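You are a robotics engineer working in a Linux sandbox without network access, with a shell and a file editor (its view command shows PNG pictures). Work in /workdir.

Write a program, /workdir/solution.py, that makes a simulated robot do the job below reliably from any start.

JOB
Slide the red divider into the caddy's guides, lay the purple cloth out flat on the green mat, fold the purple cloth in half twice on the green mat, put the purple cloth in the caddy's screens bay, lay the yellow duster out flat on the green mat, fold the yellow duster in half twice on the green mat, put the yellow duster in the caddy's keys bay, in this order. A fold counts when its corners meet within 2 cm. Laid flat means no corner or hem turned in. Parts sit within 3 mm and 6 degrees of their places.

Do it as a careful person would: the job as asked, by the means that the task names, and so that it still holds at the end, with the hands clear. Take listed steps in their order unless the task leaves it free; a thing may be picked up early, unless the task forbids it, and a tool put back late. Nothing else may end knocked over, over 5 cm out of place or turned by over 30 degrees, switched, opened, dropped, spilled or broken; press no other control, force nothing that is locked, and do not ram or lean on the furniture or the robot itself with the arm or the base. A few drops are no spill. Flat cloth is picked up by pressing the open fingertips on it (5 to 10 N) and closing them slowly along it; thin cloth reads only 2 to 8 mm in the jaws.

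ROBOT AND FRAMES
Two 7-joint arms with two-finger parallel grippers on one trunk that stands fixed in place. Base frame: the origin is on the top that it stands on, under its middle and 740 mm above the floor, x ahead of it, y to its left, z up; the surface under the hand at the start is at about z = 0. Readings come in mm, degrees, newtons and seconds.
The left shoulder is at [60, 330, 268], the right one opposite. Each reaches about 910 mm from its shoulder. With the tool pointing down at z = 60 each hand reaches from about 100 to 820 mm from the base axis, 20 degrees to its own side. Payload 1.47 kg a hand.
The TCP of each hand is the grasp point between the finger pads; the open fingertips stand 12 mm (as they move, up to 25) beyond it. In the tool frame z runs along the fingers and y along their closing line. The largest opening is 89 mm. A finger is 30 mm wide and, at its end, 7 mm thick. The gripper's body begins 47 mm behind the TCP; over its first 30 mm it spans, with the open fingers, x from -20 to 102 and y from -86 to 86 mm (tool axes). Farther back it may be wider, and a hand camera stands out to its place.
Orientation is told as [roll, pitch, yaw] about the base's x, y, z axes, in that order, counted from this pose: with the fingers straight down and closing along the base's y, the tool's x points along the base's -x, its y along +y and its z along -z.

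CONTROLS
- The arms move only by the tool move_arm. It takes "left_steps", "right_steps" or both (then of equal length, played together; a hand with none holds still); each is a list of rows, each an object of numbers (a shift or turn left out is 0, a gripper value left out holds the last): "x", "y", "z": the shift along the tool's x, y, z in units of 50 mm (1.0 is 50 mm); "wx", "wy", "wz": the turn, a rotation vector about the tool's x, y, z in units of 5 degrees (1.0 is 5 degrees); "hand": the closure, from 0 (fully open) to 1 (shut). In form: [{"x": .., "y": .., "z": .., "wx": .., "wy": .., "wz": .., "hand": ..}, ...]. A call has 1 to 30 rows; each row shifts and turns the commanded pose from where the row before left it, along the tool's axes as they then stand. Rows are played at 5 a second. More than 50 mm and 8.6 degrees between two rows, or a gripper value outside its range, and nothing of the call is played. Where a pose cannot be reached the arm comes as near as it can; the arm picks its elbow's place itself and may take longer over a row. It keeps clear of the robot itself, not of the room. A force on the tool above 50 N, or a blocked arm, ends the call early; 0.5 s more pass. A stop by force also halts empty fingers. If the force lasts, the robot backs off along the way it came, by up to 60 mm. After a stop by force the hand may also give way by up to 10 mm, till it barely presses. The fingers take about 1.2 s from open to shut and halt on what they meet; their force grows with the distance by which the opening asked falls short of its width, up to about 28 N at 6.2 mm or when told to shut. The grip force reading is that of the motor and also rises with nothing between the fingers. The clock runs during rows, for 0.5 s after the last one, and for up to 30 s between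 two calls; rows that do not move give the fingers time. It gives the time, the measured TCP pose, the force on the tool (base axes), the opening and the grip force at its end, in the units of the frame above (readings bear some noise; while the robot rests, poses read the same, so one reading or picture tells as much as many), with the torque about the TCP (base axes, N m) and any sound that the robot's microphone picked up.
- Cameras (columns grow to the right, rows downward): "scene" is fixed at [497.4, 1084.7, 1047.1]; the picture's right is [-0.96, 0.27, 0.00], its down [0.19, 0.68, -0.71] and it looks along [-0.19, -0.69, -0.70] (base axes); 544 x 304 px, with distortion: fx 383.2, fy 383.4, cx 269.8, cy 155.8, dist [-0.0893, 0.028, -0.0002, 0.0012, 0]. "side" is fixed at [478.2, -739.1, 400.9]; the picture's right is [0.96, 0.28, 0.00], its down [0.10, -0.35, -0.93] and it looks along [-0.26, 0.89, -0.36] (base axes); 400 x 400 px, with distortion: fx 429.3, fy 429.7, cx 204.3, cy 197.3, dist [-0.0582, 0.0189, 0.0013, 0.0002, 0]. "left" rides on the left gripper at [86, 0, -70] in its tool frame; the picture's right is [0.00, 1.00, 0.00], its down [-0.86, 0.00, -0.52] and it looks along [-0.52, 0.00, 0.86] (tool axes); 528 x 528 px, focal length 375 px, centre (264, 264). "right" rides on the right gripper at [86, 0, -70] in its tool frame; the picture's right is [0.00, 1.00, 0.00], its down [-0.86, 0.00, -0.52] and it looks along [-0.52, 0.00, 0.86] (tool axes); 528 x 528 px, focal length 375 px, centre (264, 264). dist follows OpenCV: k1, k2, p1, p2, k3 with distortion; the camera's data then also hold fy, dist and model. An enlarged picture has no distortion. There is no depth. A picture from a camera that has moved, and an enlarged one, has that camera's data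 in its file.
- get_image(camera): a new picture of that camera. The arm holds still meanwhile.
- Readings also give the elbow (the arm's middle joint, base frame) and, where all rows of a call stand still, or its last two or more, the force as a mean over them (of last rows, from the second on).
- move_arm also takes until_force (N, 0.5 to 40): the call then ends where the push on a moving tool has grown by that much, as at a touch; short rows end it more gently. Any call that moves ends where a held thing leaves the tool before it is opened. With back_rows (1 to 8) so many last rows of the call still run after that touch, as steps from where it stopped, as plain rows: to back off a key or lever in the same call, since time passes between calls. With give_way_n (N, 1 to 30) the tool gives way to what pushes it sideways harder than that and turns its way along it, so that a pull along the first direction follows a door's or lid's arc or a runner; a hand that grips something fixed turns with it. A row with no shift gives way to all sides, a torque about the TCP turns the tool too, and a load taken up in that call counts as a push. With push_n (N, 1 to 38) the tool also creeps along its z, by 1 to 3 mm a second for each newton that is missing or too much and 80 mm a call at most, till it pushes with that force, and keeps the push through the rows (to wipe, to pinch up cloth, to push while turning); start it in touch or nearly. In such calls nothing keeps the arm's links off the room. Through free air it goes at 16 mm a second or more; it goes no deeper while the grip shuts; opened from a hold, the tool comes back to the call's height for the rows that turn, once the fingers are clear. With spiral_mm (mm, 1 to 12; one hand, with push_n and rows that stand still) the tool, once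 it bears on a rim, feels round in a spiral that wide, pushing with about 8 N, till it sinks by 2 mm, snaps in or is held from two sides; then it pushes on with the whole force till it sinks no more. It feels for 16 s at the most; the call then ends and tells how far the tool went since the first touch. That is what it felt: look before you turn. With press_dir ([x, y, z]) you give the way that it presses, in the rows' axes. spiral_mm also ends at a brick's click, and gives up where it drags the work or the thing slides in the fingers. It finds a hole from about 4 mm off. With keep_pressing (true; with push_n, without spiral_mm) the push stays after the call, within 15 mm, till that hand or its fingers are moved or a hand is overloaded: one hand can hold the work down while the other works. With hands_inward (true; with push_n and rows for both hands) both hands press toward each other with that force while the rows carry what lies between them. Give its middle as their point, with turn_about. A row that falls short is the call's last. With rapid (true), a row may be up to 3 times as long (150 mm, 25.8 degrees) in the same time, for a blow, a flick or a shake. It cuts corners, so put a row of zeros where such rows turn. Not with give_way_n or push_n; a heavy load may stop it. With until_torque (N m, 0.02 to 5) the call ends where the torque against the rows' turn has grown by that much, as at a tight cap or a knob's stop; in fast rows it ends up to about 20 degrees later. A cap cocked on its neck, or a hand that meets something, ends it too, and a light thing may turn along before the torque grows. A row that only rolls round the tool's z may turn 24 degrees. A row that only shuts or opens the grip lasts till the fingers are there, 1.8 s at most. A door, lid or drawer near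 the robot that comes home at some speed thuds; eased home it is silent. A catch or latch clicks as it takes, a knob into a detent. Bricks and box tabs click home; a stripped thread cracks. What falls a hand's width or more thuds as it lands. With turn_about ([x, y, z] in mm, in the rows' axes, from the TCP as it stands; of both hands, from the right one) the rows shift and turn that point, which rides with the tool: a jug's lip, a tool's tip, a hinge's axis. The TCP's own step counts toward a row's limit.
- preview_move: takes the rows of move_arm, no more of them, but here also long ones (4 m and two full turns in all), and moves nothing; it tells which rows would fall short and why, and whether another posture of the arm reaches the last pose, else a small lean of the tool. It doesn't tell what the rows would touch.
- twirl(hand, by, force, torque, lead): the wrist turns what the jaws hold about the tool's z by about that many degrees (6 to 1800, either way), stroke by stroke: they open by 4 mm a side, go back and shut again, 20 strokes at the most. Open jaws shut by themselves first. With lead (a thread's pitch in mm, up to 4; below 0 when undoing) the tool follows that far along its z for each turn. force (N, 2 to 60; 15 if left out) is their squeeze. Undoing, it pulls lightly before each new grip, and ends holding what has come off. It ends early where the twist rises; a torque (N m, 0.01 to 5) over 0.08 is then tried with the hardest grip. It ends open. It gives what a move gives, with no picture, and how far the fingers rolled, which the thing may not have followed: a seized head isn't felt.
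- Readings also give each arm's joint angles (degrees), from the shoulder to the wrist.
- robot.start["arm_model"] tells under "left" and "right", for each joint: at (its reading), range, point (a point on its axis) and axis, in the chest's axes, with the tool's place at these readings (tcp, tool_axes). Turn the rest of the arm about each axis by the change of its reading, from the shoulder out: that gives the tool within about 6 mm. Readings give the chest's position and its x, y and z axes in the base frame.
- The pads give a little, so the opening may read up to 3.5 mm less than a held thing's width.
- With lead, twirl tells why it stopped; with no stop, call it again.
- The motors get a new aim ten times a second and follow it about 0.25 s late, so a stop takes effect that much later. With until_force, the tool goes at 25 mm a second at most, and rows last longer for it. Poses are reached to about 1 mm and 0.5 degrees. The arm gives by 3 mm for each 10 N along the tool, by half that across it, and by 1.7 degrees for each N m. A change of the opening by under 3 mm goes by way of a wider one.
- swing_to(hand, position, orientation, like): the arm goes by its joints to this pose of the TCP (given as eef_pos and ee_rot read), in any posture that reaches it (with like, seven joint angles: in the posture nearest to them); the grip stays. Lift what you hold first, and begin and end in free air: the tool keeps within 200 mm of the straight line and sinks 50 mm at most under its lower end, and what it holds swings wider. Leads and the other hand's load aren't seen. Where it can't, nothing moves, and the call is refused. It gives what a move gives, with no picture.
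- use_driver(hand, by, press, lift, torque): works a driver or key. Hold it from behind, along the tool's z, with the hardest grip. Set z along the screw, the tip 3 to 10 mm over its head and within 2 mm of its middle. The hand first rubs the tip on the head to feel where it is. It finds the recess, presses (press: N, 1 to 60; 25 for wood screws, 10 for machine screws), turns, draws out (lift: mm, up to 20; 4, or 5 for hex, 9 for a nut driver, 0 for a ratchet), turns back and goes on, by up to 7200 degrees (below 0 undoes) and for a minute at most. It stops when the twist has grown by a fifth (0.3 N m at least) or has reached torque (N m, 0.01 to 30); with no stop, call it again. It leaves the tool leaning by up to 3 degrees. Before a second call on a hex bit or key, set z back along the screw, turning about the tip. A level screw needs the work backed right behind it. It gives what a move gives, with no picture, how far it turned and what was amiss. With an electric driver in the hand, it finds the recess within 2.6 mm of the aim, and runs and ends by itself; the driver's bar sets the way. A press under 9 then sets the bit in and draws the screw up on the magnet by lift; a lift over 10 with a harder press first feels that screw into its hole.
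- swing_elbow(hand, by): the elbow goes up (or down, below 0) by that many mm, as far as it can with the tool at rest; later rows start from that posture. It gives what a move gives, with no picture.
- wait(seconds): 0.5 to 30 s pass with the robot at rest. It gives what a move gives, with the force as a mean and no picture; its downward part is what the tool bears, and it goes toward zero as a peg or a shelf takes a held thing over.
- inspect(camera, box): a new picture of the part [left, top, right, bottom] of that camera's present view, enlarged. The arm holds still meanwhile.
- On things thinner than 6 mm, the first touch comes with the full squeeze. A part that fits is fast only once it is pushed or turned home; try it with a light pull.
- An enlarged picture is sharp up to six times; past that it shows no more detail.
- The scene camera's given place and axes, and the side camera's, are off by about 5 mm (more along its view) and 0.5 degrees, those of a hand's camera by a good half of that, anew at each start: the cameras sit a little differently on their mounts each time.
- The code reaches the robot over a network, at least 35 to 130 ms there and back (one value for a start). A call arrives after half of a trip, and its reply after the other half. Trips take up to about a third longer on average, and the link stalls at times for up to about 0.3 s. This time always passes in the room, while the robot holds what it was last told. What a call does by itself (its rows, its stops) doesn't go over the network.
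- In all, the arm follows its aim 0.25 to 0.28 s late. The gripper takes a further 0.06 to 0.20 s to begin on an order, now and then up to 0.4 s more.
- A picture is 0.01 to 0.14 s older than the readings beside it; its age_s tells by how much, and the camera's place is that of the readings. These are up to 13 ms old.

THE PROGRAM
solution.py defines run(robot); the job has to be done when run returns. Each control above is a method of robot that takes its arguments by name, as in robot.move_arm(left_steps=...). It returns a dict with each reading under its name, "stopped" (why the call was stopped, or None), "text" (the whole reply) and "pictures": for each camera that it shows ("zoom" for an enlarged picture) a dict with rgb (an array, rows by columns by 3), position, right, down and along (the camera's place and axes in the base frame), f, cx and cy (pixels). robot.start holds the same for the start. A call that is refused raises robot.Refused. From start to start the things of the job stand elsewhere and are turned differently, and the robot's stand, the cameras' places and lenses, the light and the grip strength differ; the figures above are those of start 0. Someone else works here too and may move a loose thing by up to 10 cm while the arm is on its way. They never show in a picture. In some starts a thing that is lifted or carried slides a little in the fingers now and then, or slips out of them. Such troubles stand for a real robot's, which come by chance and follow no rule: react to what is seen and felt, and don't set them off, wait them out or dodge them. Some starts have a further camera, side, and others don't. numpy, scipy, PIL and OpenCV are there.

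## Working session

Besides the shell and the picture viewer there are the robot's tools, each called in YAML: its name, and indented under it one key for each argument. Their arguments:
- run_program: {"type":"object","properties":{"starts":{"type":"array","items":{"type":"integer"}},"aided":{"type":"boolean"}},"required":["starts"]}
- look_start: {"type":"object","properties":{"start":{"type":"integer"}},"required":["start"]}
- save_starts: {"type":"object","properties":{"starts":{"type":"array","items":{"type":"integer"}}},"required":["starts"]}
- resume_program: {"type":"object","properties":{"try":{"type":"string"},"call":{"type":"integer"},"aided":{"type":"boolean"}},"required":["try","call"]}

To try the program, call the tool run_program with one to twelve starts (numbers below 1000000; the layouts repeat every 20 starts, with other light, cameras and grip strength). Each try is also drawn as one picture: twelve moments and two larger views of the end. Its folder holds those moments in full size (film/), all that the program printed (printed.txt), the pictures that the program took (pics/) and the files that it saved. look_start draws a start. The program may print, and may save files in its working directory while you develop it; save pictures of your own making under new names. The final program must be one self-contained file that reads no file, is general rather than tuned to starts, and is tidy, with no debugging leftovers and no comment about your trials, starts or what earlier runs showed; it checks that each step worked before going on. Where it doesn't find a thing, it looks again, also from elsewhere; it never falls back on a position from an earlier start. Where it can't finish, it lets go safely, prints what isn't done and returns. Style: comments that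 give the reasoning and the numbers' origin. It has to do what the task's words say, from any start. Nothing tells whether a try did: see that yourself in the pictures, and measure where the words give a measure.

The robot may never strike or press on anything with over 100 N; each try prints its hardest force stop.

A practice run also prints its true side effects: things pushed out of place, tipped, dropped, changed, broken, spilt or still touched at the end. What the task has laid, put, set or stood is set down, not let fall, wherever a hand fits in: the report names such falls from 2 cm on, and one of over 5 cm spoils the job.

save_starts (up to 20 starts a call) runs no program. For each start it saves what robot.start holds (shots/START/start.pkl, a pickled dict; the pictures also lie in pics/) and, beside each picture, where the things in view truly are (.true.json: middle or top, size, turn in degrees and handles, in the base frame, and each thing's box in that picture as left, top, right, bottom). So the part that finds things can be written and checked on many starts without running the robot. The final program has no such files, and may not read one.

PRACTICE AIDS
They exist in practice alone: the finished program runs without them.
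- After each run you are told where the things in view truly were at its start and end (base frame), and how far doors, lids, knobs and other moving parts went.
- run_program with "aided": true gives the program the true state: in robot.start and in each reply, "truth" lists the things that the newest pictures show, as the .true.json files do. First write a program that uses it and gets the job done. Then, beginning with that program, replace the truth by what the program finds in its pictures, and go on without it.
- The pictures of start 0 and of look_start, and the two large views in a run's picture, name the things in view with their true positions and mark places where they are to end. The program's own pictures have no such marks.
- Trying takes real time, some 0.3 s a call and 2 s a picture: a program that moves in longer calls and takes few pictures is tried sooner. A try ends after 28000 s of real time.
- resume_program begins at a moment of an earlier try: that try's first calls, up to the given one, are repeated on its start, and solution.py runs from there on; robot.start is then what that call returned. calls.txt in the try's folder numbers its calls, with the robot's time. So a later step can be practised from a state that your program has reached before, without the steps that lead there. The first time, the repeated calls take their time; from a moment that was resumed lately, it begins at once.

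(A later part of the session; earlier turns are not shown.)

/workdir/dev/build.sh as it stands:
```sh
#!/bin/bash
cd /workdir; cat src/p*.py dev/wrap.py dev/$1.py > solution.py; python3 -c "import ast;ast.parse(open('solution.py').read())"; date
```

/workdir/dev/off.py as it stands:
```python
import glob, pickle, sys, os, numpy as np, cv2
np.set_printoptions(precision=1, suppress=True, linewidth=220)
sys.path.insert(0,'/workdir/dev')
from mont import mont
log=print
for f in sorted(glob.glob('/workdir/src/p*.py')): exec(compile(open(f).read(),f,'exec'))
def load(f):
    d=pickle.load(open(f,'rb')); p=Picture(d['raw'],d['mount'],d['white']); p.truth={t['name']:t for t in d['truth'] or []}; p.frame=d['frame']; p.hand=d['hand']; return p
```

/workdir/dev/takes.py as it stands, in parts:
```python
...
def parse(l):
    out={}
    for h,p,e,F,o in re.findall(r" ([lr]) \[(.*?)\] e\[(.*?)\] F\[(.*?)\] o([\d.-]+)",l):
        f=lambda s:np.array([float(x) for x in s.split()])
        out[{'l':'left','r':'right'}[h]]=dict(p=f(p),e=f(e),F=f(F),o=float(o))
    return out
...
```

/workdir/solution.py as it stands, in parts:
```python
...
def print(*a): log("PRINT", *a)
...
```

run_program:
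  starts: [20,21,22,23,24,25,26,27,28,29,30,31]
  aided: true

```text
start 20: the program ran to its end; ended at 124 s after 75 calls; force stops 0; side effects: none; picture: runs/030_start20/film.png
truly, at the start (base frame, mm): red divider middle [303.0, -27.0, 34.0], turned -1.0 degrees; purple cloth middle [249.0, 497.0, 20.0], its own corners [[263.0, 506.0, 1.0], [242.0, 410.0, 1.0], [243.0, 420.0, 2.0], [193.0, 580.0, 1.0]], 21% lying open; green mat top [320.0, 190.0, 2.0], turned 90.0 degrees; caddy's screens bay top [240.0, -165.0, 4.0], turned -90.0 degrees; yellow duster middle [456.0, 494.0, 20.0], its own corners [[497.0, 484.0, 1.0], [463.0, 382.0, 1.0], [393.0, 466.0, 38.0], [493.0, 584.0, 1.0]], 28% lying open; caddy's keys bay top [420.0, -165.0, 4.0], turned -90.0 degrees; divider stand middle [303.0, -27.0, 11.0], turned -1.0 degrees; cleaning caddy middle [330.0, -165.0, 23.0], turned -90.0 degrees
truly, at the end (base frame, mm): red divider middle [329.0, -165.0, 33.0], turned 90.0 degrees; purple cloth middle [249.0, 497.0, 20.0], its own corners [[263.0, 506.0, 1.0], [242.0, 410.0, 1.0], [243.0, 420.0, 2.0], [193.0, 580.0, 1.0]], 21% lying open; green mat top [320.0, 190.0, 2.0], turned 90.0 degrees; caddy's screens bay top [240.0, -165.0, 4.0], turned -90.0 degrees; yellow duster middle [456.0, 494.0, 20.0], its own corners [[497.0, 484.0, 1.0], [463.0, 382.0, 1.0], [393.0, 466.0, 38.0], [493.0, 584.0, 1.0]], 28% lying open; caddy's keys bay top [420.0, -164.0, 4.0], turned -90.0 degrees; cleaning caddy middle [330.0, -165.0, 23.0], turned -90.0 degrees; lead plug middle [260.0, -408.0, 7.0], turned 0.0 degrees; lead plug middle [188.0, -398.0, 7.0], turned 0.0 degrees; divider stand middle [303.0, -27.0, 11.0], turned -1.0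 degrees; lead plug middle [296.0, -428.0, 7.0], turned 0.0 degrees; lead plug middle [224.0, -448.0, 7.0], turned 0.0 degrees; lead plug middle [152.0, -458.0, 7.0], turned 0.0 degrees

start 21: the program ran to its end; ended at 103 s after 57 calls; force stops 0; side effects: none; picture: runs/030_start21/film.png
truly, at the start (base frame, mm): red divider middle [203.0, -25.0, 34.0], turned -8.0 degrees; purple cloth middle [248.0, 497.0, 20.0], its own corners [[263.0, 506.0, 1.0], [242.0, 410.0, 1.0], [242.0, 420.0, 2.0], [193.0, 580.0, 1.0]], 21% lying open; green mat top [320.0, 190.0, 2.0], turned 90.0 degrees; caddy's screens bay top [240.0, -165.0, 4.0], turned -90.0 degrees; yellow duster middle [456.0, 494.0, 20.0], its own corners [[497.0, 484.0, 1.0], [463.0, 382.0, 1.0], [393.0, 466.0, 38.0], [493.0, 584.0, 1.0]], 28% lying open; caddy's keys bay top [420.0, -165.0, 4.0], turned -90.0 degrees; cleaning caddy middle [330.0, -165.0, 23.0], turned -90.0 degrees; divider stand middle [203.0, -25.0, 11.0], turned -8.0 degrees
truly, at the end (base frame, mm): red divider middle [329.0, -166.0, 33.0], turned 90.0 degrees; purple cloth middle [248.0, 497.0, 20.0], its own corners [[263.0, 506.0, 1.0], [242.0, 410.0, 1.0], [242.0, 420.0, 2.0], [193.0, 580.0, 1.0]], 21% lying open; green mat top [320.0, 190.0, 2.0], turned 90.0 degrees; caddy's screens bay top [239.0, -165.0, 4.0], turned -90.0 degrees; yellow duster middle [456.0, 494.0, 20.0], its own corners [[497.0, 484.0, 1.0], [463.0, 382.0, 1.0], [393.0, 466.0, 38.0], [493.0, 584.0, 1.0]], 28% lying open; caddy's keys bay top [419.0, -165.0, 4.0], turned -90.0 degrees; cleaning caddy middle [329.0, -165.0, 23.0], turned -90.0 degrees; lead plug middle [260.0, -408.0, 7.0], turned 0.0 degrees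; lead plug middle [188.0, -398.0, 7.0], turned 0.0 degrees; lead plug middle [296.0, -428.0, 7.0], turned 0.0 degrees; divider stand middle [203.0, -25.0, 11.0], turned -8.0 degrees; lead plug middle [224.0, -448.0, 7.0], turned 0.0 degrees; lead plug middle [152.0, -458.0, 7.0], turned 0.0 degrees

start 22: the program ran to its end; ended at 104 s after 64 calls; force stops 0; side effects: none; picture: runs/030_start22/film.png
truly, at the start (base frame, mm): red divider middle [270.0, -32.0, 34.0], turned -4.0 degrees; purple cloth middle [248.0, 497.0, 20.0], its own corners [[263.0, 506.0, 1.0], [242.0, 410.0, 1.0], [242.0, 420.0, 2.0], [193.0, 580.0, 1.0]], 21% lying open; green mat top [320.0, 190.0, 2.0], turned 90.0 degrees; caddy's screens bay top [240.0, -165.0, 4.0], turned -90.0 degrees; yellow duster middle [456.0, 494.0, 20.0], its own corners [[497.0, 484.0, 1.0], [463.0, 382.0, 1.0], [393.0, 466.0, 38.0], [493.0, 584.0, 1.0]], 28% lying open; caddy's keys bay top [420.0, -165.0, 4.0], turned -90.0 degrees; divider stand middle [270.0, -32.0, 11.0], turned -4.0 degrees; cleaning caddy middle [330.0, -165.0, 23.0], turned -90.0 degrees
truly, at the end (base frame, mm): red divider middle [330.0, -165.0, 33.0], turned 90.0 degrees; purple cloth middle [248.0, 497.0, 20.0], its own corners [[263.0, 506.0, 1.0], [242.0, 410.0, 1.0], [242.0, 420.0, 2.0], [193.0, 580.0, 1.0]], 21% lying open; green mat top [320.0, 190.0, 2.0], turned 90.0 degrees; caddy's screens bay top [240.0, -166.0, 4.0], turned -90.0 degrees; yellow duster middle [456.0, 494.0, 20.0], its own corners [[497.0, 484.0, 1.0], [463.0, 382.0, 1.0], [393.0, 466.0, 38.0], [493.0, 584.0, 1.0]], 28% lying open; caddy's keys bay top [420.0, -165.0, 4.0], turned -90.0 degrees; cleaning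 caddy middle [330.0, -165.0, 23.0], turned -90.0 degrees; lead plug middle [260.0, -408.0, 7.0], turned 0.0 degrees; lead plug middle [188.0, -398.0, 7.0], turned 0.0 degrees; divider stand middle [270.0, -32.0, 11.0], turned -4.0 degrees; lead plug middle [296.0, -428.0, 7.0], turned 0.0 degrees; lead plug middle [224.0, -448.0, 7.0], turned 0.0 degrees; lead plug middle [152.0, -458.0, 7.0], turned 0.0 degrees

start 23: the program ran to its end; ended at 105 s after 57 calls; force stops 0; side effects: none; picture: runs/030_start23/film.png
truly, at the start (base frame, mm): red divider middle [307.0, -29.0, 34.0], turned 1.0 degrees; purple cloth middle [248.0, 497.0, 20.0], its own corners [[263.0, 506.0, 1.0], [242.0, 410.0, 1.0], [242.0, 420.0, 2.0], [193.0, 580.0, 1.0]], 21% lying open; green mat top [320.0, 190.0, 2.0], turned 90.0 degrees; caddy's screens bay top [240.0, -165.0, 4.0], turned -90.0 degrees; yellow duster middle [456.0, 494.0, 20.0], its own corners [[497.0, 484.0, 1.0], [463.0, 382.0, 1.0], [393.0, 466.0, 38.0], [493.0, 584.0, 1.0]], 28% lying open; caddy's keys bay top [420.0, -165.0, 4.0], turned -90.0 degrees; divider stand middle [307.0, -29.0, 11.0], turned 1.0 degrees; cleaning caddy middle [330.0, -165.0, 23.0], turned -90.0 degrees
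truly, at the end (base frame, mm): red divider middle [330.0, -164.0, 33.0], turned 90.0 degrees; purple cloth middle [248.0, 497.0, 20.0], its own corners [[263.0, 506.0, 1.0], [242.0, 410.0, 1.0], [242.0, 420.0, 2.0], [193.0, 580.0, 1.0]], 21% lying open; green mat top [320.0, 190.0, 2.0], turned 90.0 degrees; caddy's screens bay top [240.0, -165.0, 4.0], turned -90.0 degrees; yellow duster middle [456.0, 494.0, 20.0], its own corners [[497.0, 484.0, 1.0], [463.0, 382.0, 1.0], [393.0, 466.0, 38.0], [493.0, 584.0, 1.0]], 28% lying open; caddy's keys bay top [420.0, -165.0, 4.0], turned -90.0 degrees; cleaning caddy middle [330.0, -165.0, 23.0], turned -90.0 degrees; lead plug middle [260.0, -408.0, 7.0], turned 0.0 degrees; lead plug middle [188.0, -398.0, 7.0], turned 0.0 degrees; divider stand middle [307.0, -29.0, 11.0], turned 1.0 degrees; lead plug middle [296.0, -428.0, 7.0], turned 0.0 degrees; lead plug middle [224.0, -448.0, 7.0], turned 0.0 degrees; lead plug middle [152.0, -458.0, 7.0], turned 0.0 degrees

start 24: the program ran to its end; ended at 85 s after 49 calls; force stops 0; side effects: none; picture: runs/030_start24/film.png
truly, at the start (base frame, mm): red divider middle [227.0, -31.0, 34.0], turned 3.0 degrees; purple cloth middle [248.0, 497.0, 20.0], its own corners [[263.0, 506.0, 1.0], [242.0, 410.0, 1.0], [242.0, 420.0, 2.0], [193.0, 580.0, 1.0]], 21% lying open; green mat top [320.0, 190.0, 2.0], turned 90.0 degrees; caddy's screens bay top [240.0, -165.0, 4.0], turned -90.0 degrees; yellow duster middle [456.0, 494.0, 20.0], its own corners [[497.0, 484.0, 1.0], [463.0, 382.0, 1.0], [393.0, 466.0, 38.0], [493.0, 584.0, 1.0]], 28% lying open; caddy's keys bay top [420.0, -165.0, 4.0], turned -90.0 degrees; divider stand middle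 [227.0, -31.0, 11.0], turned 3.0 degrees; cleaning caddy middle [330.0, -165.0, 23.0], turned -90.0 degrees
truly, at the end (base frame, mm): red divider middle [331.0, -165.0, 33.0], turned 90.0 degrees; purple cloth middle [248.0, 497.0, 20.0], its own corners [[263.0, 506.0, 1.0], [242.0, 410.0, 1.0], [242.0, 420.0, 2.0], [193.0, 580.0, 1.0]], 21% lying open; green mat top [320.0, 190.0, 2.0], turned 90.0 degrees; caddy's screens bay top [240.0, -165.0, 4.0], turned -90.0 degrees; yellow duster middle [456.0, 494.0, 20.0], its own corners [[497.0, 484.0, 1.0], [463.0, 382.0, 1.0], [393.0, 466.0, 38.0], [493.0, 584.0, 1.0]], 28% lying open; caddy's keys bay top [420.0, -165.0, 4.0], turned -90.0 degrees; cleaning caddy middle [330.0, -165.0, 23.0], turned -90.0 degrees; lead plug middle [260.0, -408.0, 7.0], turned 0.0 degrees; lead plug middle [188.0, -398.0, 7.0], turned 0.0 degrees; divider stand middle [227.0, -31.0, 11.0], turned 3.0 degrees; lead plug middle [296.0, -428.0, 7.0], turned 0.0 degrees; lead plug middle [224.0, -448.0, 7.0], turned 0.0 degrees; lead plug middle [152.0, -458.0, 7.0], turned 0.0 degrees

start 25: the program ran to its end; ended at 102 s after 55 calls; force stops 0; side effects: none; picture: runs/030_start25/film.png
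truly, at the start (base frame, mm): red divider middle [286.0, -30.0, 34.0], turned -1.0 degrees; purple cloth middle [249.0, 497.0, 20.0], its own corners [[263.0, 506.0, 1.0], [242.0, 410.0, 1.0], [243.0, 420.0, 2.0], [193.0, 580.0, 1.0]], 21% lying open; green mat top [320.0, 190.0, 2.0], turned 90.0 degrees; caddy's screens bay top [240.0, -165.0, 4.0], turned -90.0 degrees; yellow duster middle [456.0, 494.0, 20.0], its own corners [[497.0, 484.0, 1.0], [463.0, 382.0, 1.0], [393.0, 466.0, 38.0], [493.0, 584.0, 1.0]], 28% lying open; caddy's keys bay top [420.0, -165.0, 4.0], turned -90.0 degrees; divider stand middle [286.0, -30.0, 11.0], turned -1.0 degrees; cleaning caddy middle [330.0, -165.0, 23.0], turned -90.0 degrees
truly, at the end (base frame, mm): red divider middle [330.0, -165.0, 33.0], turned 90.0 degrees; purple cloth middle [249.0, 497.0, 20.0], its own corners [[263.0, 506.0, 1.0], [242.0, 410.0, 1.0], [243.0, 420.0, 2.0], [193.0, 580.0, 1.0]], 21% lying open; green mat top [320.0, 190.0, 2.0], turned 90.0 degrees; caddy's screens bay top [240.0, -165.0, 4.0], turned -90.0 degrees; yellow duster middle [456.0, 494.0, 20.0], its own corners [[497.0, 484.0, 1.0], [463.0, 382.0, 1.0], [393.0, 466.0, 38.0], [493.0, 584.0, 1.0]], 28% lying open; caddy's keys bay top [420.0, -165.0, 4.0], turned -90.0 degrees; cleaning caddy middle [330.0, -165.0, 23.0], turned -90.0 degrees; lead plug middle [260.0, -408.0, 7.0], turned 0.0 degrees; lead plug middle [188.0, -398.0, 7.0], turned 0.0 degrees; divider stand middle [286.0, -30.0, 11.0], turned -1.0 degrees; lead plug middle [296.0, -428.0, 7.0], turned 0.0 degrees; lead plug middle [224.0, -448.0, 7.0], turned 0.0 degrees; lead plug middle [152.0, -458.0, 7.0], turned 0.0 degrees

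start 26: the program ran to its end; ended at 89 s after 50 calls; force stops 0; side effects: none; picture: runs/030_start26/film.png
truly, at the start (base frame, mm): red divider middle [260.0, -25.0, 34.0], turned -7.0 degrees; purple cloth middle [249.0, 497.0, 20.0], its own corners [[263.0, 506.0, 1.0], [242.0, 410.0, 1.0], [243.0, 420.0, 2.0], [193.0, 580.0, 1.0]], 21% lying open; green mat top [320.0, 190.0, 2.0], turned 90.0 degrees; caddy's screens bay top [240.0, -165.0, 4.0], turned -90.0 degrees; yellow duster middle [456.0, 494.0, 20.0], its own corners [[497.0, 484.0, 1.0], [463.0, 382.0, 1.0], [393.0, 466.0, 38.0], [493.0, 584.0, 1.0]], 28% lying open; caddy's keys bay top [420.0, -165.0, 4.0], turned -90.0 degrees; divider stand middle [260.0, -25.0, 11.0], turned -7.0 degrees; cleaning caddy middle [330.0, -165.0, 23.0], turned -90.0 degrees
truly, at the end (base frame, mm): red divider middle [330.0, -165.0, 33.0], turned 90.0 degrees; purple cloth middle [249.0, 497.0, 20.0], its own corners [[263.0, 506.0, 1.0], [242.0, 410.0, 1.0], [243.0, 420.0, 2.0], [193.0, 580.0, 1.0]], 21% lying open; green mat top [320.0, 190.0, 2.0], turned 90.0 degrees; caddy's screens bay top [240.0, -165.0, 4.0], turned -90.0 degrees; yellow duster middle [456.0, 494.0, 20.0], its own corners [[497.0, 484.0, 1.0], [463.0, 382.0, 1.0], [393.0, 466.0, 38.0], [493.0, 584.0, 1.0]], 28% lying open; caddy's keys bay top [420.0, -165.0, 4.0], turned -90.0 degrees; cleaning caddy middle [330.0, -165.0, 23.0], turned -90.0 degrees; lead plug middle [260.0, -408.0, 7.0], turned 0.0 degrees; lead plug middle [188.0, -398.0, 7.0], turned 0.0 degrees; divider stand middle [260.0, -25.0, 11.0], turned -7.0 degrees; lead plug middle [296.0, -428.0, 7.0], turned 0.0 degrees; lead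 plug middle [224.0, -448.0, 7.0], turned 0.0 degrees; lead plug middle [152.0, -458.0, 7.0], turned 0.0 degrees

start 27: the program ran to its end; ended at 87 s after 50 calls; force stops 0; side effects: none; picture: runs/030_start27/film.png
truly, at the start (base frame, mm): red divider middle [314.0, -27.0, 34.0], turned -2.0 degrees; purple cloth middle [248.0, 497.0, 20.0], its own corners [[263.0, 506.0, 1.0], [242.0, 410.0, 1.0], [242.0, 420.0, 2.0], [193.0, 580.0, 1.0]], 21% lying open; green mat top [320.0, 190.0, 2.0], turned 90.0 degrees; caddy's screens bay top [240.0, -165.0, 4.0], turned -90.0 degrees; yellow duster middle [456.0, 494.0, 20.0], its own corners [[497.0, 484.0, 1.0], [463.0, 382.0, 1.0], [393.0, 466.0, 38.0], [493.0, 584.0, 1.0]], 28% lying open; caddy's keys bay top [420.0, -165.0, 4.0], turned -90.0 degrees; divider stand middle [314.0, -27.0, 11.0], turned -2.0 degrees; cleaning caddy middle [330.0, -165.0, 23.0], turned -90.0 degrees
truly, at the end (base frame, mm): red divider middle [330.0, -165.0, 33.0], turned 90.0 degrees; purple cloth middle [248.0, 497.0, 20.0], its own corners [[263.0, 506.0, 1.0], [242.0, 410.0, 1.0], [242.0, 420.0, 2.0], [193.0, 580.0, 1.0]], 21% lying open; green mat top [320.0, 190.0, 2.0], turned 90.0 degrees; caddy's screens bay top [240.0, -165.0, 4.0], turned -90.0 degrees; yellow duster middle [456.0, 494.0, 20.0], its own corners [[497.0, 484.0, 1.0], [463.0, 382.0, 1.0], [393.0, 466.0, 38.0], [493.0, 584.0, 1.0]], 28% lying open; caddy's keys bay top [420.0, -165.0, 4.0], turned -90.0 degrees; cleaning caddy middle [330.0, -165.0, 23.0], turned -90.0 degrees; lead plug middle [260.0, -408.0, 7.0], turned 0.0 degrees; lead plug middle [188.0, -398.0, 7.0], turned 0.0 degrees; divider stand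 middle [314.0, -27.0, 11.0], turned -2.0 degrees; lead plug middle [296.0, -428.0, 7.0], turned 0.0 degrees; lead plug middle [224.0, -448.0, 7.0], turned 0.0 degrees; lead plug middle [152.0, -458.0, 7.0], turned 0.0 degrees

start 28: the program ran to its end; ended at 103 s after 56 calls; force stops 0; side effects: none; picture: runs/030_start28/film.png
truly, at the start (base frame, mm): red divider middle [296.0, -26.0, 34.0], turned -4.0 degrees; purple cloth middle [248.0, 497.0, 20.0], its own corners [[263.0, 506.0, 1.0], [242.0, 410.0, 1.0], [242.0, 420.0, 2.0], [193.0, 580.0, 1.0]], 21% lying open; green mat top [320.0, 190.0, 2.0], turned 90.0 degrees; caddy's screens bay top [240.0, -165.0, 4.0], turned -90.0 degrees; yellow duster middle [456.0, 494.0, 20.0], its own corners [[497.0, 484.0, 1.0], [463.0, 382.0, 1.0], [393.0, 466.0, 38.0], [493.0, 584.0, 1.0]], 28% lying open; caddy's keys bay top [420.0, -165.0, 4.0], turned -90.0 degrees; divider stand middle [296.0, -26.0, 11.0], turned -4.0 degrees; cleaning caddy middle [330.0, -165.0, 23.0], turned -90.0 degrees
truly, at the end (base frame, mm): red divider middle [330.0, -164.0, 33.0], turned 90.0 degrees; purple cloth middle [248.0, 497.0, 20.0], its own corners [[263.0, 506.0, 1.0], [242.0, 410.0, 1.0], [242.0, 420.0, 2.0], [193.0, 580.0, 1.0]], 21% lying open; green mat top [320.0, 190.0, 2.0], turned 90.0 degrees; caddy's screens bay top [240.0, -164.0, 4.0], turned -90.0 degrees; yellow duster middle [456.0, 494.0, 20.0], its own corners [[497.0, 484.0, 1.0], [463.0, 382.0, 1.0], [393.0, 466.0, 38.0], [493.0, 584.0, 1.0]], 28% lying open; caddy's keys bay top [420.0, -164.0, 4.0], turned -90.0 degrees; cleaning caddy middle [330.0, -164.0, 23.0], turned -90.0 degrees; lead plug middle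 [260.0, -408.0, 7.0], turned 0.0 degrees; lead plug middle [188.0, -398.0, 7.0], turned 0.0 degrees; divider stand middle [296.0, -26.0, 11.0], turned -4.0 degrees; lead plug middle [296.0, -428.0, 7.0], turned 0.0 degrees; lead plug middle [224.0, -448.0, 7.0], turned 0.0 degrees; lead plug middle [152.0, -458.0, 7.0], turned 0.0 degrees

start 29: the program ran to its end; ended at 92 s after 51 calls; force stops 0; side effects: none; picture: runs/030_start29/film.png
truly, at the start (base frame, mm): red divider middle [292.0, -31.0, 34.0], turned 5.0 degrees; purple cloth middle [249.0, 497.0, 20.0], its own corners [[263.0, 506.0, 1.0], [242.0, 410.0, 1.0], [243.0, 420.0, 2.0], [193.0, 580.0, 1.0]], 21% lying open; green mat top [320.0, 190.0, 2.0], turned 90.0 degrees; caddy's screens bay top [240.0, -165.0, 4.0], turned -90.0 degrees; yellow duster middle [456.0, 494.0, 20.0], its own corners [[497.0, 484.0, 1.0], [463.0, 382.0, 1.0], [393.0, 466.0, 38.0], [493.0, 584.0, 1.0]], 28% lying open; caddy's keys bay top [420.0, -165.0, 4.0], turned -90.0 degrees; divider stand middle [292.0, -31.0, 11.0], turned 5.0 degrees; cleaning caddy middle [330.0, -165.0, 23.0], turned -90.0 degrees
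truly, at the end (base frame, mm): red divider middle [330.0, -166.0, 33.0], turned 90.0 degrees; purple cloth middle [249.0, 497.0, 20.0], its own corners [[263.0, 506.0, 1.0], [242.0, 410.0, 1.0], [243.0, 420.0, 2.0], [193.0, 580.0, 1.0]], 21% lying open; green mat top [320.0, 190.0, 2.0], turned 90.0 degrees; caddy's screens bay top [240.0, -165.0, 4.0], turned -90.0 degrees; yellow duster middle [456.0, 494.0, 20.0], its own corners [[497.0, 484.0, 1.0], [463.0, 382.0, 1.0], [393.0, 466.0, 38.0], [493.0, 584.0, 1.0]], 28% lying open; caddy's keys bay top [420.0, -165.0, 4.0], turned -90.0 degrees; cleaning caddy middle [330.0, -165.0, 23.0], turned -90.0 degrees; lead plug middle [260.0, -408.0, 7.0], turned 0.0 degrees; lead plug middle [188.0, -398.0, 7.0], turned 0.0 degrees; divider stand middle [292.0, -31.0, 11.0], turned 5.0 degrees; lead plug middle [296.0, -428.0, 7.0], turned 0.0 degrees; lead plug middle [224.0, -448.0, 7.0], turned 0.0 degrees; lead plug middle [152.0, -458.0, 7.0], turned 0.0 degrees

start 30: the program ran to its end; ended at 89 s after 51 calls; force stops 0; side effects: none; picture: runs/030_start30/film.png
truly, at the start (base frame, mm): red divider middle [285.0, -29.0, 34.0], turned -6.0 degrees; purple cloth middle [248.0, 497.0, 20.0], its own corners [[263.0, 506.0, 1.0], [242.0, 410.0, 1.0], [242.0, 420.0, 2.0], [193.0, 580.0, 1.0]], 21% lying open; green mat top [320.0, 190.0, 2.0], turned 90.0 degrees; caddy's screens bay top [240.0, -165.0, 4.0], turned -90.0 degrees; yellow duster middle [456.0, 494.0, 20.0], its own corners [[497.0, 484.0, 1.0], [463.0, 382.0, 1.0], [393.0, 466.0, 38.0], [493.0, 584.0, 1.0]], 28% lying open; caddy's keys bay top [420.0, -165.0, 4.0], turned -90.0 degrees; divider stand middle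 [285.0, -29.0, 11.0], turned -6.0 degrees; cleaning caddy middle [330.0, -165.0, 23.0], turned -90.0 degrees
truly, at the end (base frame, mm): red divider middle [330.0, -165.0, 33.0], turned 90.0 degrees; purple cloth middle [248.0, 497.0, 20.0], its own corners [[263.0, 506.0, 1.0], [242.0, 410.0, 1.0], [242.0, 420.0, 2.0], [193.0, 580.0, 1.0]], 21% lying open; green mat top [320.0, 190.0, 2.0], turned 90.0 degrees; caddy's screens bay top [240.0, -165.0, 4.0], turned -90.0 degrees; yellow duster middle [456.0, 494.0, 20.0], its own corners [[497.0, 484.0, 1.0], [463.0, 382.0, 1.0], [393.0, 466.0, 38.0], [493.0, 584.0, 1.0]], 28% lying open; caddy's keys bay top [420.0, -165.0, 4.0], turned -90.0 degrees; cleaning caddy middle [330.0, -165.0, 23.0], turned -90.0 degrees; lead plug middle [260.0, -408.0, 7.0], turned 0.0 degrees; lead plug middle [188.0, -398.0, 7.0], turned 0.0 degrees; divider stand middle [285.0, -28.0, 11.0], turned -6.0 degrees; lead plug middle [296.0, -428.0, 7.0], turned 0.0 degrees; lead plug middle [224.0, -448.0, 7.0], turned 0.0 degrees; lead plug middle [152.0, -458.0, 7.0], turned 0.0 degrees

start 31: the program ran to its end; ended at 87 s after 49 calls; force stops 0; side effects: none; picture: runs/030_start31/film.png
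truly, at the start (base frame, mm): red divider middle [230.0, -26.0, 34.0], turned -6.0 degrees; purple cloth middle [249.0, 497.0, 20.0], its own corners [[263.0, 506.0, 1.0], [242.0, 410.0, 1.0], [243.0, 420.0, 2.0], [193.0, 580.0, 1.0]], 21% lying open; green mat top [320.0, 190.0, 2.0], turned 90.0 degrees; caddy's screens bay top [240.0, -165.0, 4.0], turned -90.0 degrees; yellow duster middle [456.0, 494.0, 20.0], its own corners [[497.0, 484.0, 1.0], [463.0, 382.0, 1.0], [393.0, 466.0, 38.0], [493.0, 584.0, 1.0]], 28% lying open; caddy's keys bay top [420.0, -165.0, 4.0], turned -90.0 degrees; divider stand middle [230.0, -26.0, 11.0], turned -6.0 degrees; cleaning caddy middle [330.0, -165.0, 23.0], turned -90.0 degrees
truly, at the end (base frame, mm): red divider middle [330.0, -166.0, 33.0], turned 90.0 degrees; purple cloth middle [249.0, 497.0, 20.0], its own corners [[263.0, 506.0, 1.0], [242.0, 410.0, 1.0], [243.0, 420.0, 2.0], [193.0, 580.0, 1.0]], 21% lying open; green mat top [320.0, 190.0, 2.0], turned 90.0 degrees; caddy's screens bay top [240.0, -165.0, 4.0], turned -90.0 degrees; yellow duster middle [456.0, 494.0, 20.0], its own corners [[497.0, 484.0, 1.0], [463.0, 382.0, 1.0], [393.0, 466.0, 38.0], [493.0, 584.0, 1.0]], 28% lying open; caddy's keys bay top [420.0, -165.0, 4.0], turned -90.0 degrees; cleaning caddy middle [330.0, -165.0, 23.0], turned -90.0 degrees; lead plug middle [260.0, -408.0, 7.0], turned 0.0 degrees; lead plug middle [188.0, -398.0, 7.0], turned 0.0 degrees; divider stand middle [230.0, -26.0, 11.0], turned -6.0 degrees; lead plug middle [296.0, -428.0, 7.0], turned 0.0 degrees; lead plug middle [224.0, -448.0, 7.0], turned 0.0 degrees; lead plug middle [152.0, -458.0, 7.0], turned 0.0 degrees
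```

```bash
cd /workdir; python3 dev/sum.py 030 | cut -c1-200; tail -12 runs/030_start24/log.txt | cut -c1-250; grep -h "PROBE\|SIGHT" runs/030_start2[02]/log.txt
```

```text
20 36.0 1 0.50 C f-1.27 f0.15 s p p | EXC AttributeError: 'Cloth' object has no attribute 'within_reach' T107
21 36.0 0 0.60 C s p | EXC AttributeError: 'Cloth' object has no attribute 'within_reach' T87
22 28.0 1 0.50 C s p p p p | EXC AttributeError: 'Cloth' object has no attribute 'within_reach' T80
23 36.0 0 0.60 C s p | EXC AttributeError: 'Cloth' object has no attribute 'within_reach' T86
24 28.0 1 0.68 C s p | EXC AttributeError: 'Cloth' object has no attribute 'within_reach' T69
25 28.0 0 0.68 C f0.37 s p | EXC AttributeError: 'Cloth' object has no attribute 'within_reach' T84
26 36.0 1 0.50 C s p | EXC AttributeError: 'Cloth' object has no attribute 'within_reach' T71
27 36.0 0 0.50 C s p | EXC AttributeError: 'Cloth' object has no attribute 'within_reach' T71
28 36.0 1 0.50 C s p | EXC AttributeError: 'Cloth' object has no attribute 'within_reach' T83
29 36.0 0 0.60 C s p | EXC AttributeError: 'Cloth' object has no attribute 'within_reach' T74
30 28.0 0 0.68 C s p | EXC AttributeError: 'Cloth' object has no attribute 'within_reach' T72
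31 36.0 0 0.60 C s p | EXC AttributeError: 'Cloth' object has no attribute 'within_reach' T73
  File "solution.py", line 1251, in run
    steps[0][1]()
    ~~~~~~~~~~~^^
  File "solution.py", line 1247, in <lambda>
    ("spread, fold and stow the purple cloth", lambda: Cloth(bench, "purple", "purple cloth").put_away(-1)),
                                                       ~~~~~~~~~~~~~~~~~~~~~~~~~~~~~~~~~~~~~~~~~~~~~~~^^^^
  File "solution.py", line 1232, in put_away
    strip = self.first_fold(self.within_reach(self.spread(spot)))
                            ^^^^^^^^^^^^^^^^^
AttributeError: 'Cloth' object has no attribute 'within_reach'

END real 69.6
SIGHT [ 329.4 -165.8] [-0.5 86.1]
PROBE 0.00 0.00 43.7
PROBE 0.00 -1.10 2.8
SIGHT [ 329.8 -162.6] [ 0.2 82.8]
PROBE 0.00 0.00 47.1
PROBE 0.00 -1.10 48.0
PROBE 0.00 1.10 46.8
PROBE 0.50 0.00 6.5
```

```bash
cd /workdir && sed -i 's/self.first_fold(self.within_reach(self.spread(spot)))/self.first_fold(self.spread(spot))/' src/p6.py && cat > dev/lint.py <<'E'
import ast,builtins,sys,numpy as np
src=open('/workdir/solution.py').read(); t=ast.parse(src)
defined=set(dir(np.ndarray))|set(dir(dict))|set(dir(list))|set(dir(str))|{'_replace','query','x','as_matrix','as_rotvec','as_euler','from_euler','from_rotvec','move_arm','preview_move','get_image','inspect','wait','flush'}
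names=set(dir(builtins))
for n in ast.walk(t):
    if isinstance(n,(ast.FunctionDef,ast.ClassDef)): defined.add(n.name); names.add(n.name)
    if isinstance(n,ast.Attribute) and isinstance(n.ctx,ast.Store): defined.add(n.attr)
    if isinstance(n,ast.Name) and isinstance(n.ctx,ast.Store): defined.add(n.id); names.add(n.id)
    if isinstance(n,ast.arg): names.add(n.arg)
    if isinstance(n,ast.alias): names.add(n.asname or n.name)
    if isinstance(n,ast.ExceptHandler): names.add(n.name)
    if isinstance(n,ast.Call) and getattr(n.func,'id','')=='namedtuple': defined|=set(n.args[1].value.split())
used=set()
for n in ast.walk(t):
    if isinstance(n,ast.Attribute):
        used.add(n.attr)
        r=n
        while isinstance(r,ast.Attribute): r=r.value
        if n.attr not in defined and getattr(r,'id','') not in ('np','cv2','itertools','time','pickle','traceback','builtins'): print('attr?',n.attr,n.lineno)
    if isinstance(n,ast.Name) and isinstance(n.ctx,ast.Load):
        used.add(n.id)
        if n.id not in names: print('name?',n.id,n.lineno)
print('unused',[n.name for n in ast.walk(t) if isinstance(n,ast.FunctionDef) and n.name not in used and n.name[0]!='_'])
import re
if 'OPT = dict' in src:
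    keys=set(re.findall(r'(\w+)=',re.search(r'OPT = dict.*',src).group(0))); u=set(re.findall(r'OPT\["(\w+)"\]',src)); print('opt',keys^u)
E
echo 'python3 dev/lint.py' >> dev/build.sh; dev/build.sh d5; grep -h "divider fit" runs/030_*/log.txt; grep -n "divider fit\|TRUTH" runs/030_start20/log.txt | head; ls runs/030_start20/*.pkl | tr '\n' ' ' | sed 's/runs.030_start20.//g'
```

```text
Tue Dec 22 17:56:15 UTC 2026
attr? from_matrix 463
attr? from_matrix 181
unused ['truth', 'lies_at']
opt set()
  divider fit [-1.27] [262.5  16.5  62. ] [ -2.9 -17.  100.2]
  divider fit [0.15] [299.8 -21.6  43.7] [-11.3  28.3 177.1]
  divider fit [0.7] [303.  -26.3   4.6] [  0.    0.2 179.3]
  divider fit [0.85] [ 329.1 -163.4    4. ] [ 0.  -0.3 90.4]
  divider fit [0.57] [204.4 -25.7   7.2] [ -0.    0.3 172.3]
  divider fit [0.75] [ 329.4 -165.6    5.7] [ 0.  -0.1 90.5]
  divider fit [0.66] [270.9 -32.7   6.7] [  0.    0.  176.1]
  divider fit [0.74] [ 330.3 -165.3    6.6] [ 0.  -0.2 90.4]
  divider fit [0.82] [307.2 -27.7   5.9] [  -0.5   -0.4 -178.6]
  divider fit [0.54] [ 330.6 -163.3    4.9] [ 0.  -0.3 89.8]
  divider fit [0.7] [228.  -30.8   5.2] [0.  0.  3.5]
  divider fit [0.69] [ 330.9 -164.6    4.5] [-0.   0.1 90.6]
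  divider fit [0.37] [286.5 -31.4   7. ] [ -0.   -0.1 179. ]
  divider fit [0.69] [ 330.1 -165.     5.9] [ 0.  -0.4 90.6]
  divider fit [0.66] [260.3 -25.5   4.9] [ -0.    0.2 173.7]
  divider fit [0.78] [ 329.6 -164.1    4.8] [ 0.  -0.1 90.3]
  divider fit [0.67] [313.6 -25.9   4.8] [ -0.    0.1 178.5]
  divider fit [0.71] [ 329.4 -162.9    5.4] [ 0.  -0.4 90. ]
  divider fit [0.53] [296.3 -25.6   7.2] [ -0.   -0.2 175.5]
  divider fit [0.66] [ 330.4 -163.3    6.2] [ 0.  -0.2 89.8]
  divider fit [0.68] [291.7 -30.5   6.3] [-0.  -0.1  4.4]
  divider fit [0.79] [ 329.7 -164.5    6. ] [ 0.  -0.2 89.8]
  divider fit [0.67] [286.  -28.3   5.8] [ -0.    0.1 174.1]
  divider fit [0.64] [ 330.5 -164.1    5.8] [ 0.  -0.3 89.7]
  divider fit [0.66] [230.9 -25.5   5.6] [ -0.    0.1 174.2]
  divider fit [0.69] [ 331.  -164.5    5.5] [ 0.  -0.4 90.2]
30:  divider fit [-1.27] [262.5  16.5  62. ] [ -2.9 -17.  100.2]
31:  divider fit [0.15] [299.8 -21.6  43.7] [-11.3  28.3 177.1]
32:   TRUTH k037 [303.0, -27.0, 34.0] -1.00 0
41:  divider fit [0.7] [303.  -26.3   4.6] [  0.    0.2 179.3]
42:   TRUTH k051 [303.0, -27.0, 34.0] -1.00 0
50:   TRUTH k058 [317.0, -163.0, 96.0] 90.0 0
70:  divider fit [0.85] [ 329.1 -163.4    4. ] [ 0.  -0.3 90.4]
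71:   TRUTH k075 [329.0, -165.0, 33.0] 90.0 0
k003.pkl k005.pkl k007.pkl k009.pkl k011.pkl k014.pkl k016.pkl k018.pkl k020.pkl k022.pkl k024.pkl k025.pkl k027.pkl k030.pkl k033.pkl k035.pkl k037.pkl k040.pkl k042.pkl k044.pkl k047.pkl k049.pkl k051.pkl k053.pkl k058.pkl k059.pkl k071.pkl k073.pkl k075.pkl 
```

run_program:
  starts: [24]
  aided: true

```text
start 24: the program ran to its end; ended at 395 s after 178 calls; force stops 0; side effects: none; picture: runs/031_start24/film.png
truly, at the start (base frame, mm): red divider middle [227.0, -31.0, 34.0], turned 3.0 degrees; purple cloth middle [248.0, 497.0, 20.0], its own corners [[263.0, 506.0, 1.0], [242.0, 410.0, 1.0], [242.0, 420.0, 2.0], [193.0, 580.0, 1.0]], 21% lying open; green mat top [320.0, 190.0, 2.0], turned 90.0 degrees; caddy's screens bay top [240.0, -165.0, 4.0], turned -90.0 degrees; yellow duster middle [456.0, 494.0, 20.0], its own corners [[497.0, 484.0, 1.0], [463.0, 382.0, 1.0], [393.0, 466.0, 38.0], [493.0, 584.0, 1.0]], 28% lying open; caddy's keys bay top [420.0, -165.0, 4.0], turned -90.0 degrees; divider stand middle [227.0, -31.0, 11.0], turned 3.0 degrees; cleaning caddy middle [330.0, -165.0, 23.0], turned -90.0 degrees
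truly, at the end (base frame, mm): red divider middle [330.0, -165.0, 33.0], turned 90.0 degrees; purple cloth middle [340.0, 165.0, 6.0], its own corners [[220.0, 283.0, 6.0], [466.0, 278.0, 17.0], [433.0, 52.0, 17.0], [221.0, 68.0, 3.0]], 81% lying open; green mat top [320.0, 190.0, 2.0], turned 90.0 degrees; caddy's screens bay top [240.0, -165.0, 4.0], turned -90.0 degrees; yellow duster middle [456.0, 494.0, 20.0], its own corners [[497.0, 484.0, 1.0], [463.0, 382.0, 1.0], [393.0, 466.0, 38.0], [493.0, 584.0, 1.0]], 28% lying open; caddy's keys bay top [420.0, -165.0, 4.0], turned -90.0 degrees; cleaning caddy middle [330.0, -165.0, 23.0], turned -90.0 degrees; divider stand middle [227.0, -31.0, 11.0], turned 3.0 degrees; lead plug middle [260.0, -408.0, 7.0], turned 0.0 degrees; lead plug middle [296.0, -428.0, 7.0], turned 0.0 degrees; lead plug middle [224.0, -448.0, 7.0], turned 0.0 degrees
```

```bash
cd /workdir; python3 dev/sum.py 031 | cut -c1-200; grep "TAKE\|PLAN\|SPAN\|DRAG\|preview" runs/031_start24/log.txt | cut -c1-200; PACK=1 python3 dev/stages.py 0.9 5 runs/031_start24
```

```text
24 28.0 1 0.68 C s p | D S300 S150 i S269 S178 i S278 S290 S183 i (the purple cloth does not lie flat) T617
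DRAG Edge(place=array([212. , 595.5]), inward=array([ 0.6, -0.8])) -1 -140.8 115.8
TAKE 28.0 {'left': 7.5}
PLAN -63.2 {'left': ([298.0, 372.0], -112, -22), 'right': ([394.0, 100.0], -168, -258)} 16.8 1
TAKE 36.0 {'left': 2.1, 'right': 2.7}
SPAN 300.9 2.1 2.7
PLAN 31.3 {'left': ([314.0, 154.0], 48, -42), 'right': ([434.0, 59.0], 65, -205)} 51.0 -1
TAKE 36.0 {'left': 2.1, 'right': 3.5}
SPAN 150.4 2.1 3.5
PLAN 44.3 {'left': ([467.0, 204.0], 163, -107), 'right': ([246.0, 84.0], 120, -150)} -64.3 1
TAKE 36.0 {'left': 2.2, 'right': 2.9}
SPAN 269.9 2.2 2.9
PLAN 142.0 {'left': ([327.0, 149.0], 59, -42), 'right': ([453.0, 49.0], 61, -209)} 51.4 -1
TAKE 36.0 {'left': 8.8, 'right': 4.4}
SPAN 178.4 8.8 4.1
PLAN 37.9 {'left': ([474.0, 226.0], 164, -106), 'right': ([243.0, 71.0], 112, -158)} -57.9 1
TAKE 36.0 {'left': 1.8, 'right': 2.9}
SPAN 278.6 1.80 2.9
PLAN -63.9 {'left': ([456.0, 338.0], -152, -62), 'right': ([477.0, 60.0], 164, -286)} 3.9 1
TAKE 36.0 {'left': 2.0, 'right': 2.7}
SPAN 290.0 2.5 2.7
PLAN 55.9 {'left': ([321.0, 166.0], 56, -39), 'right': ([454.0, 54.0], 60, -210)} 49.7 -1
TAKE 36.0 {'left': 2.1, 'right': 4.2}
SPAN 183.6 2.1 4.8
```

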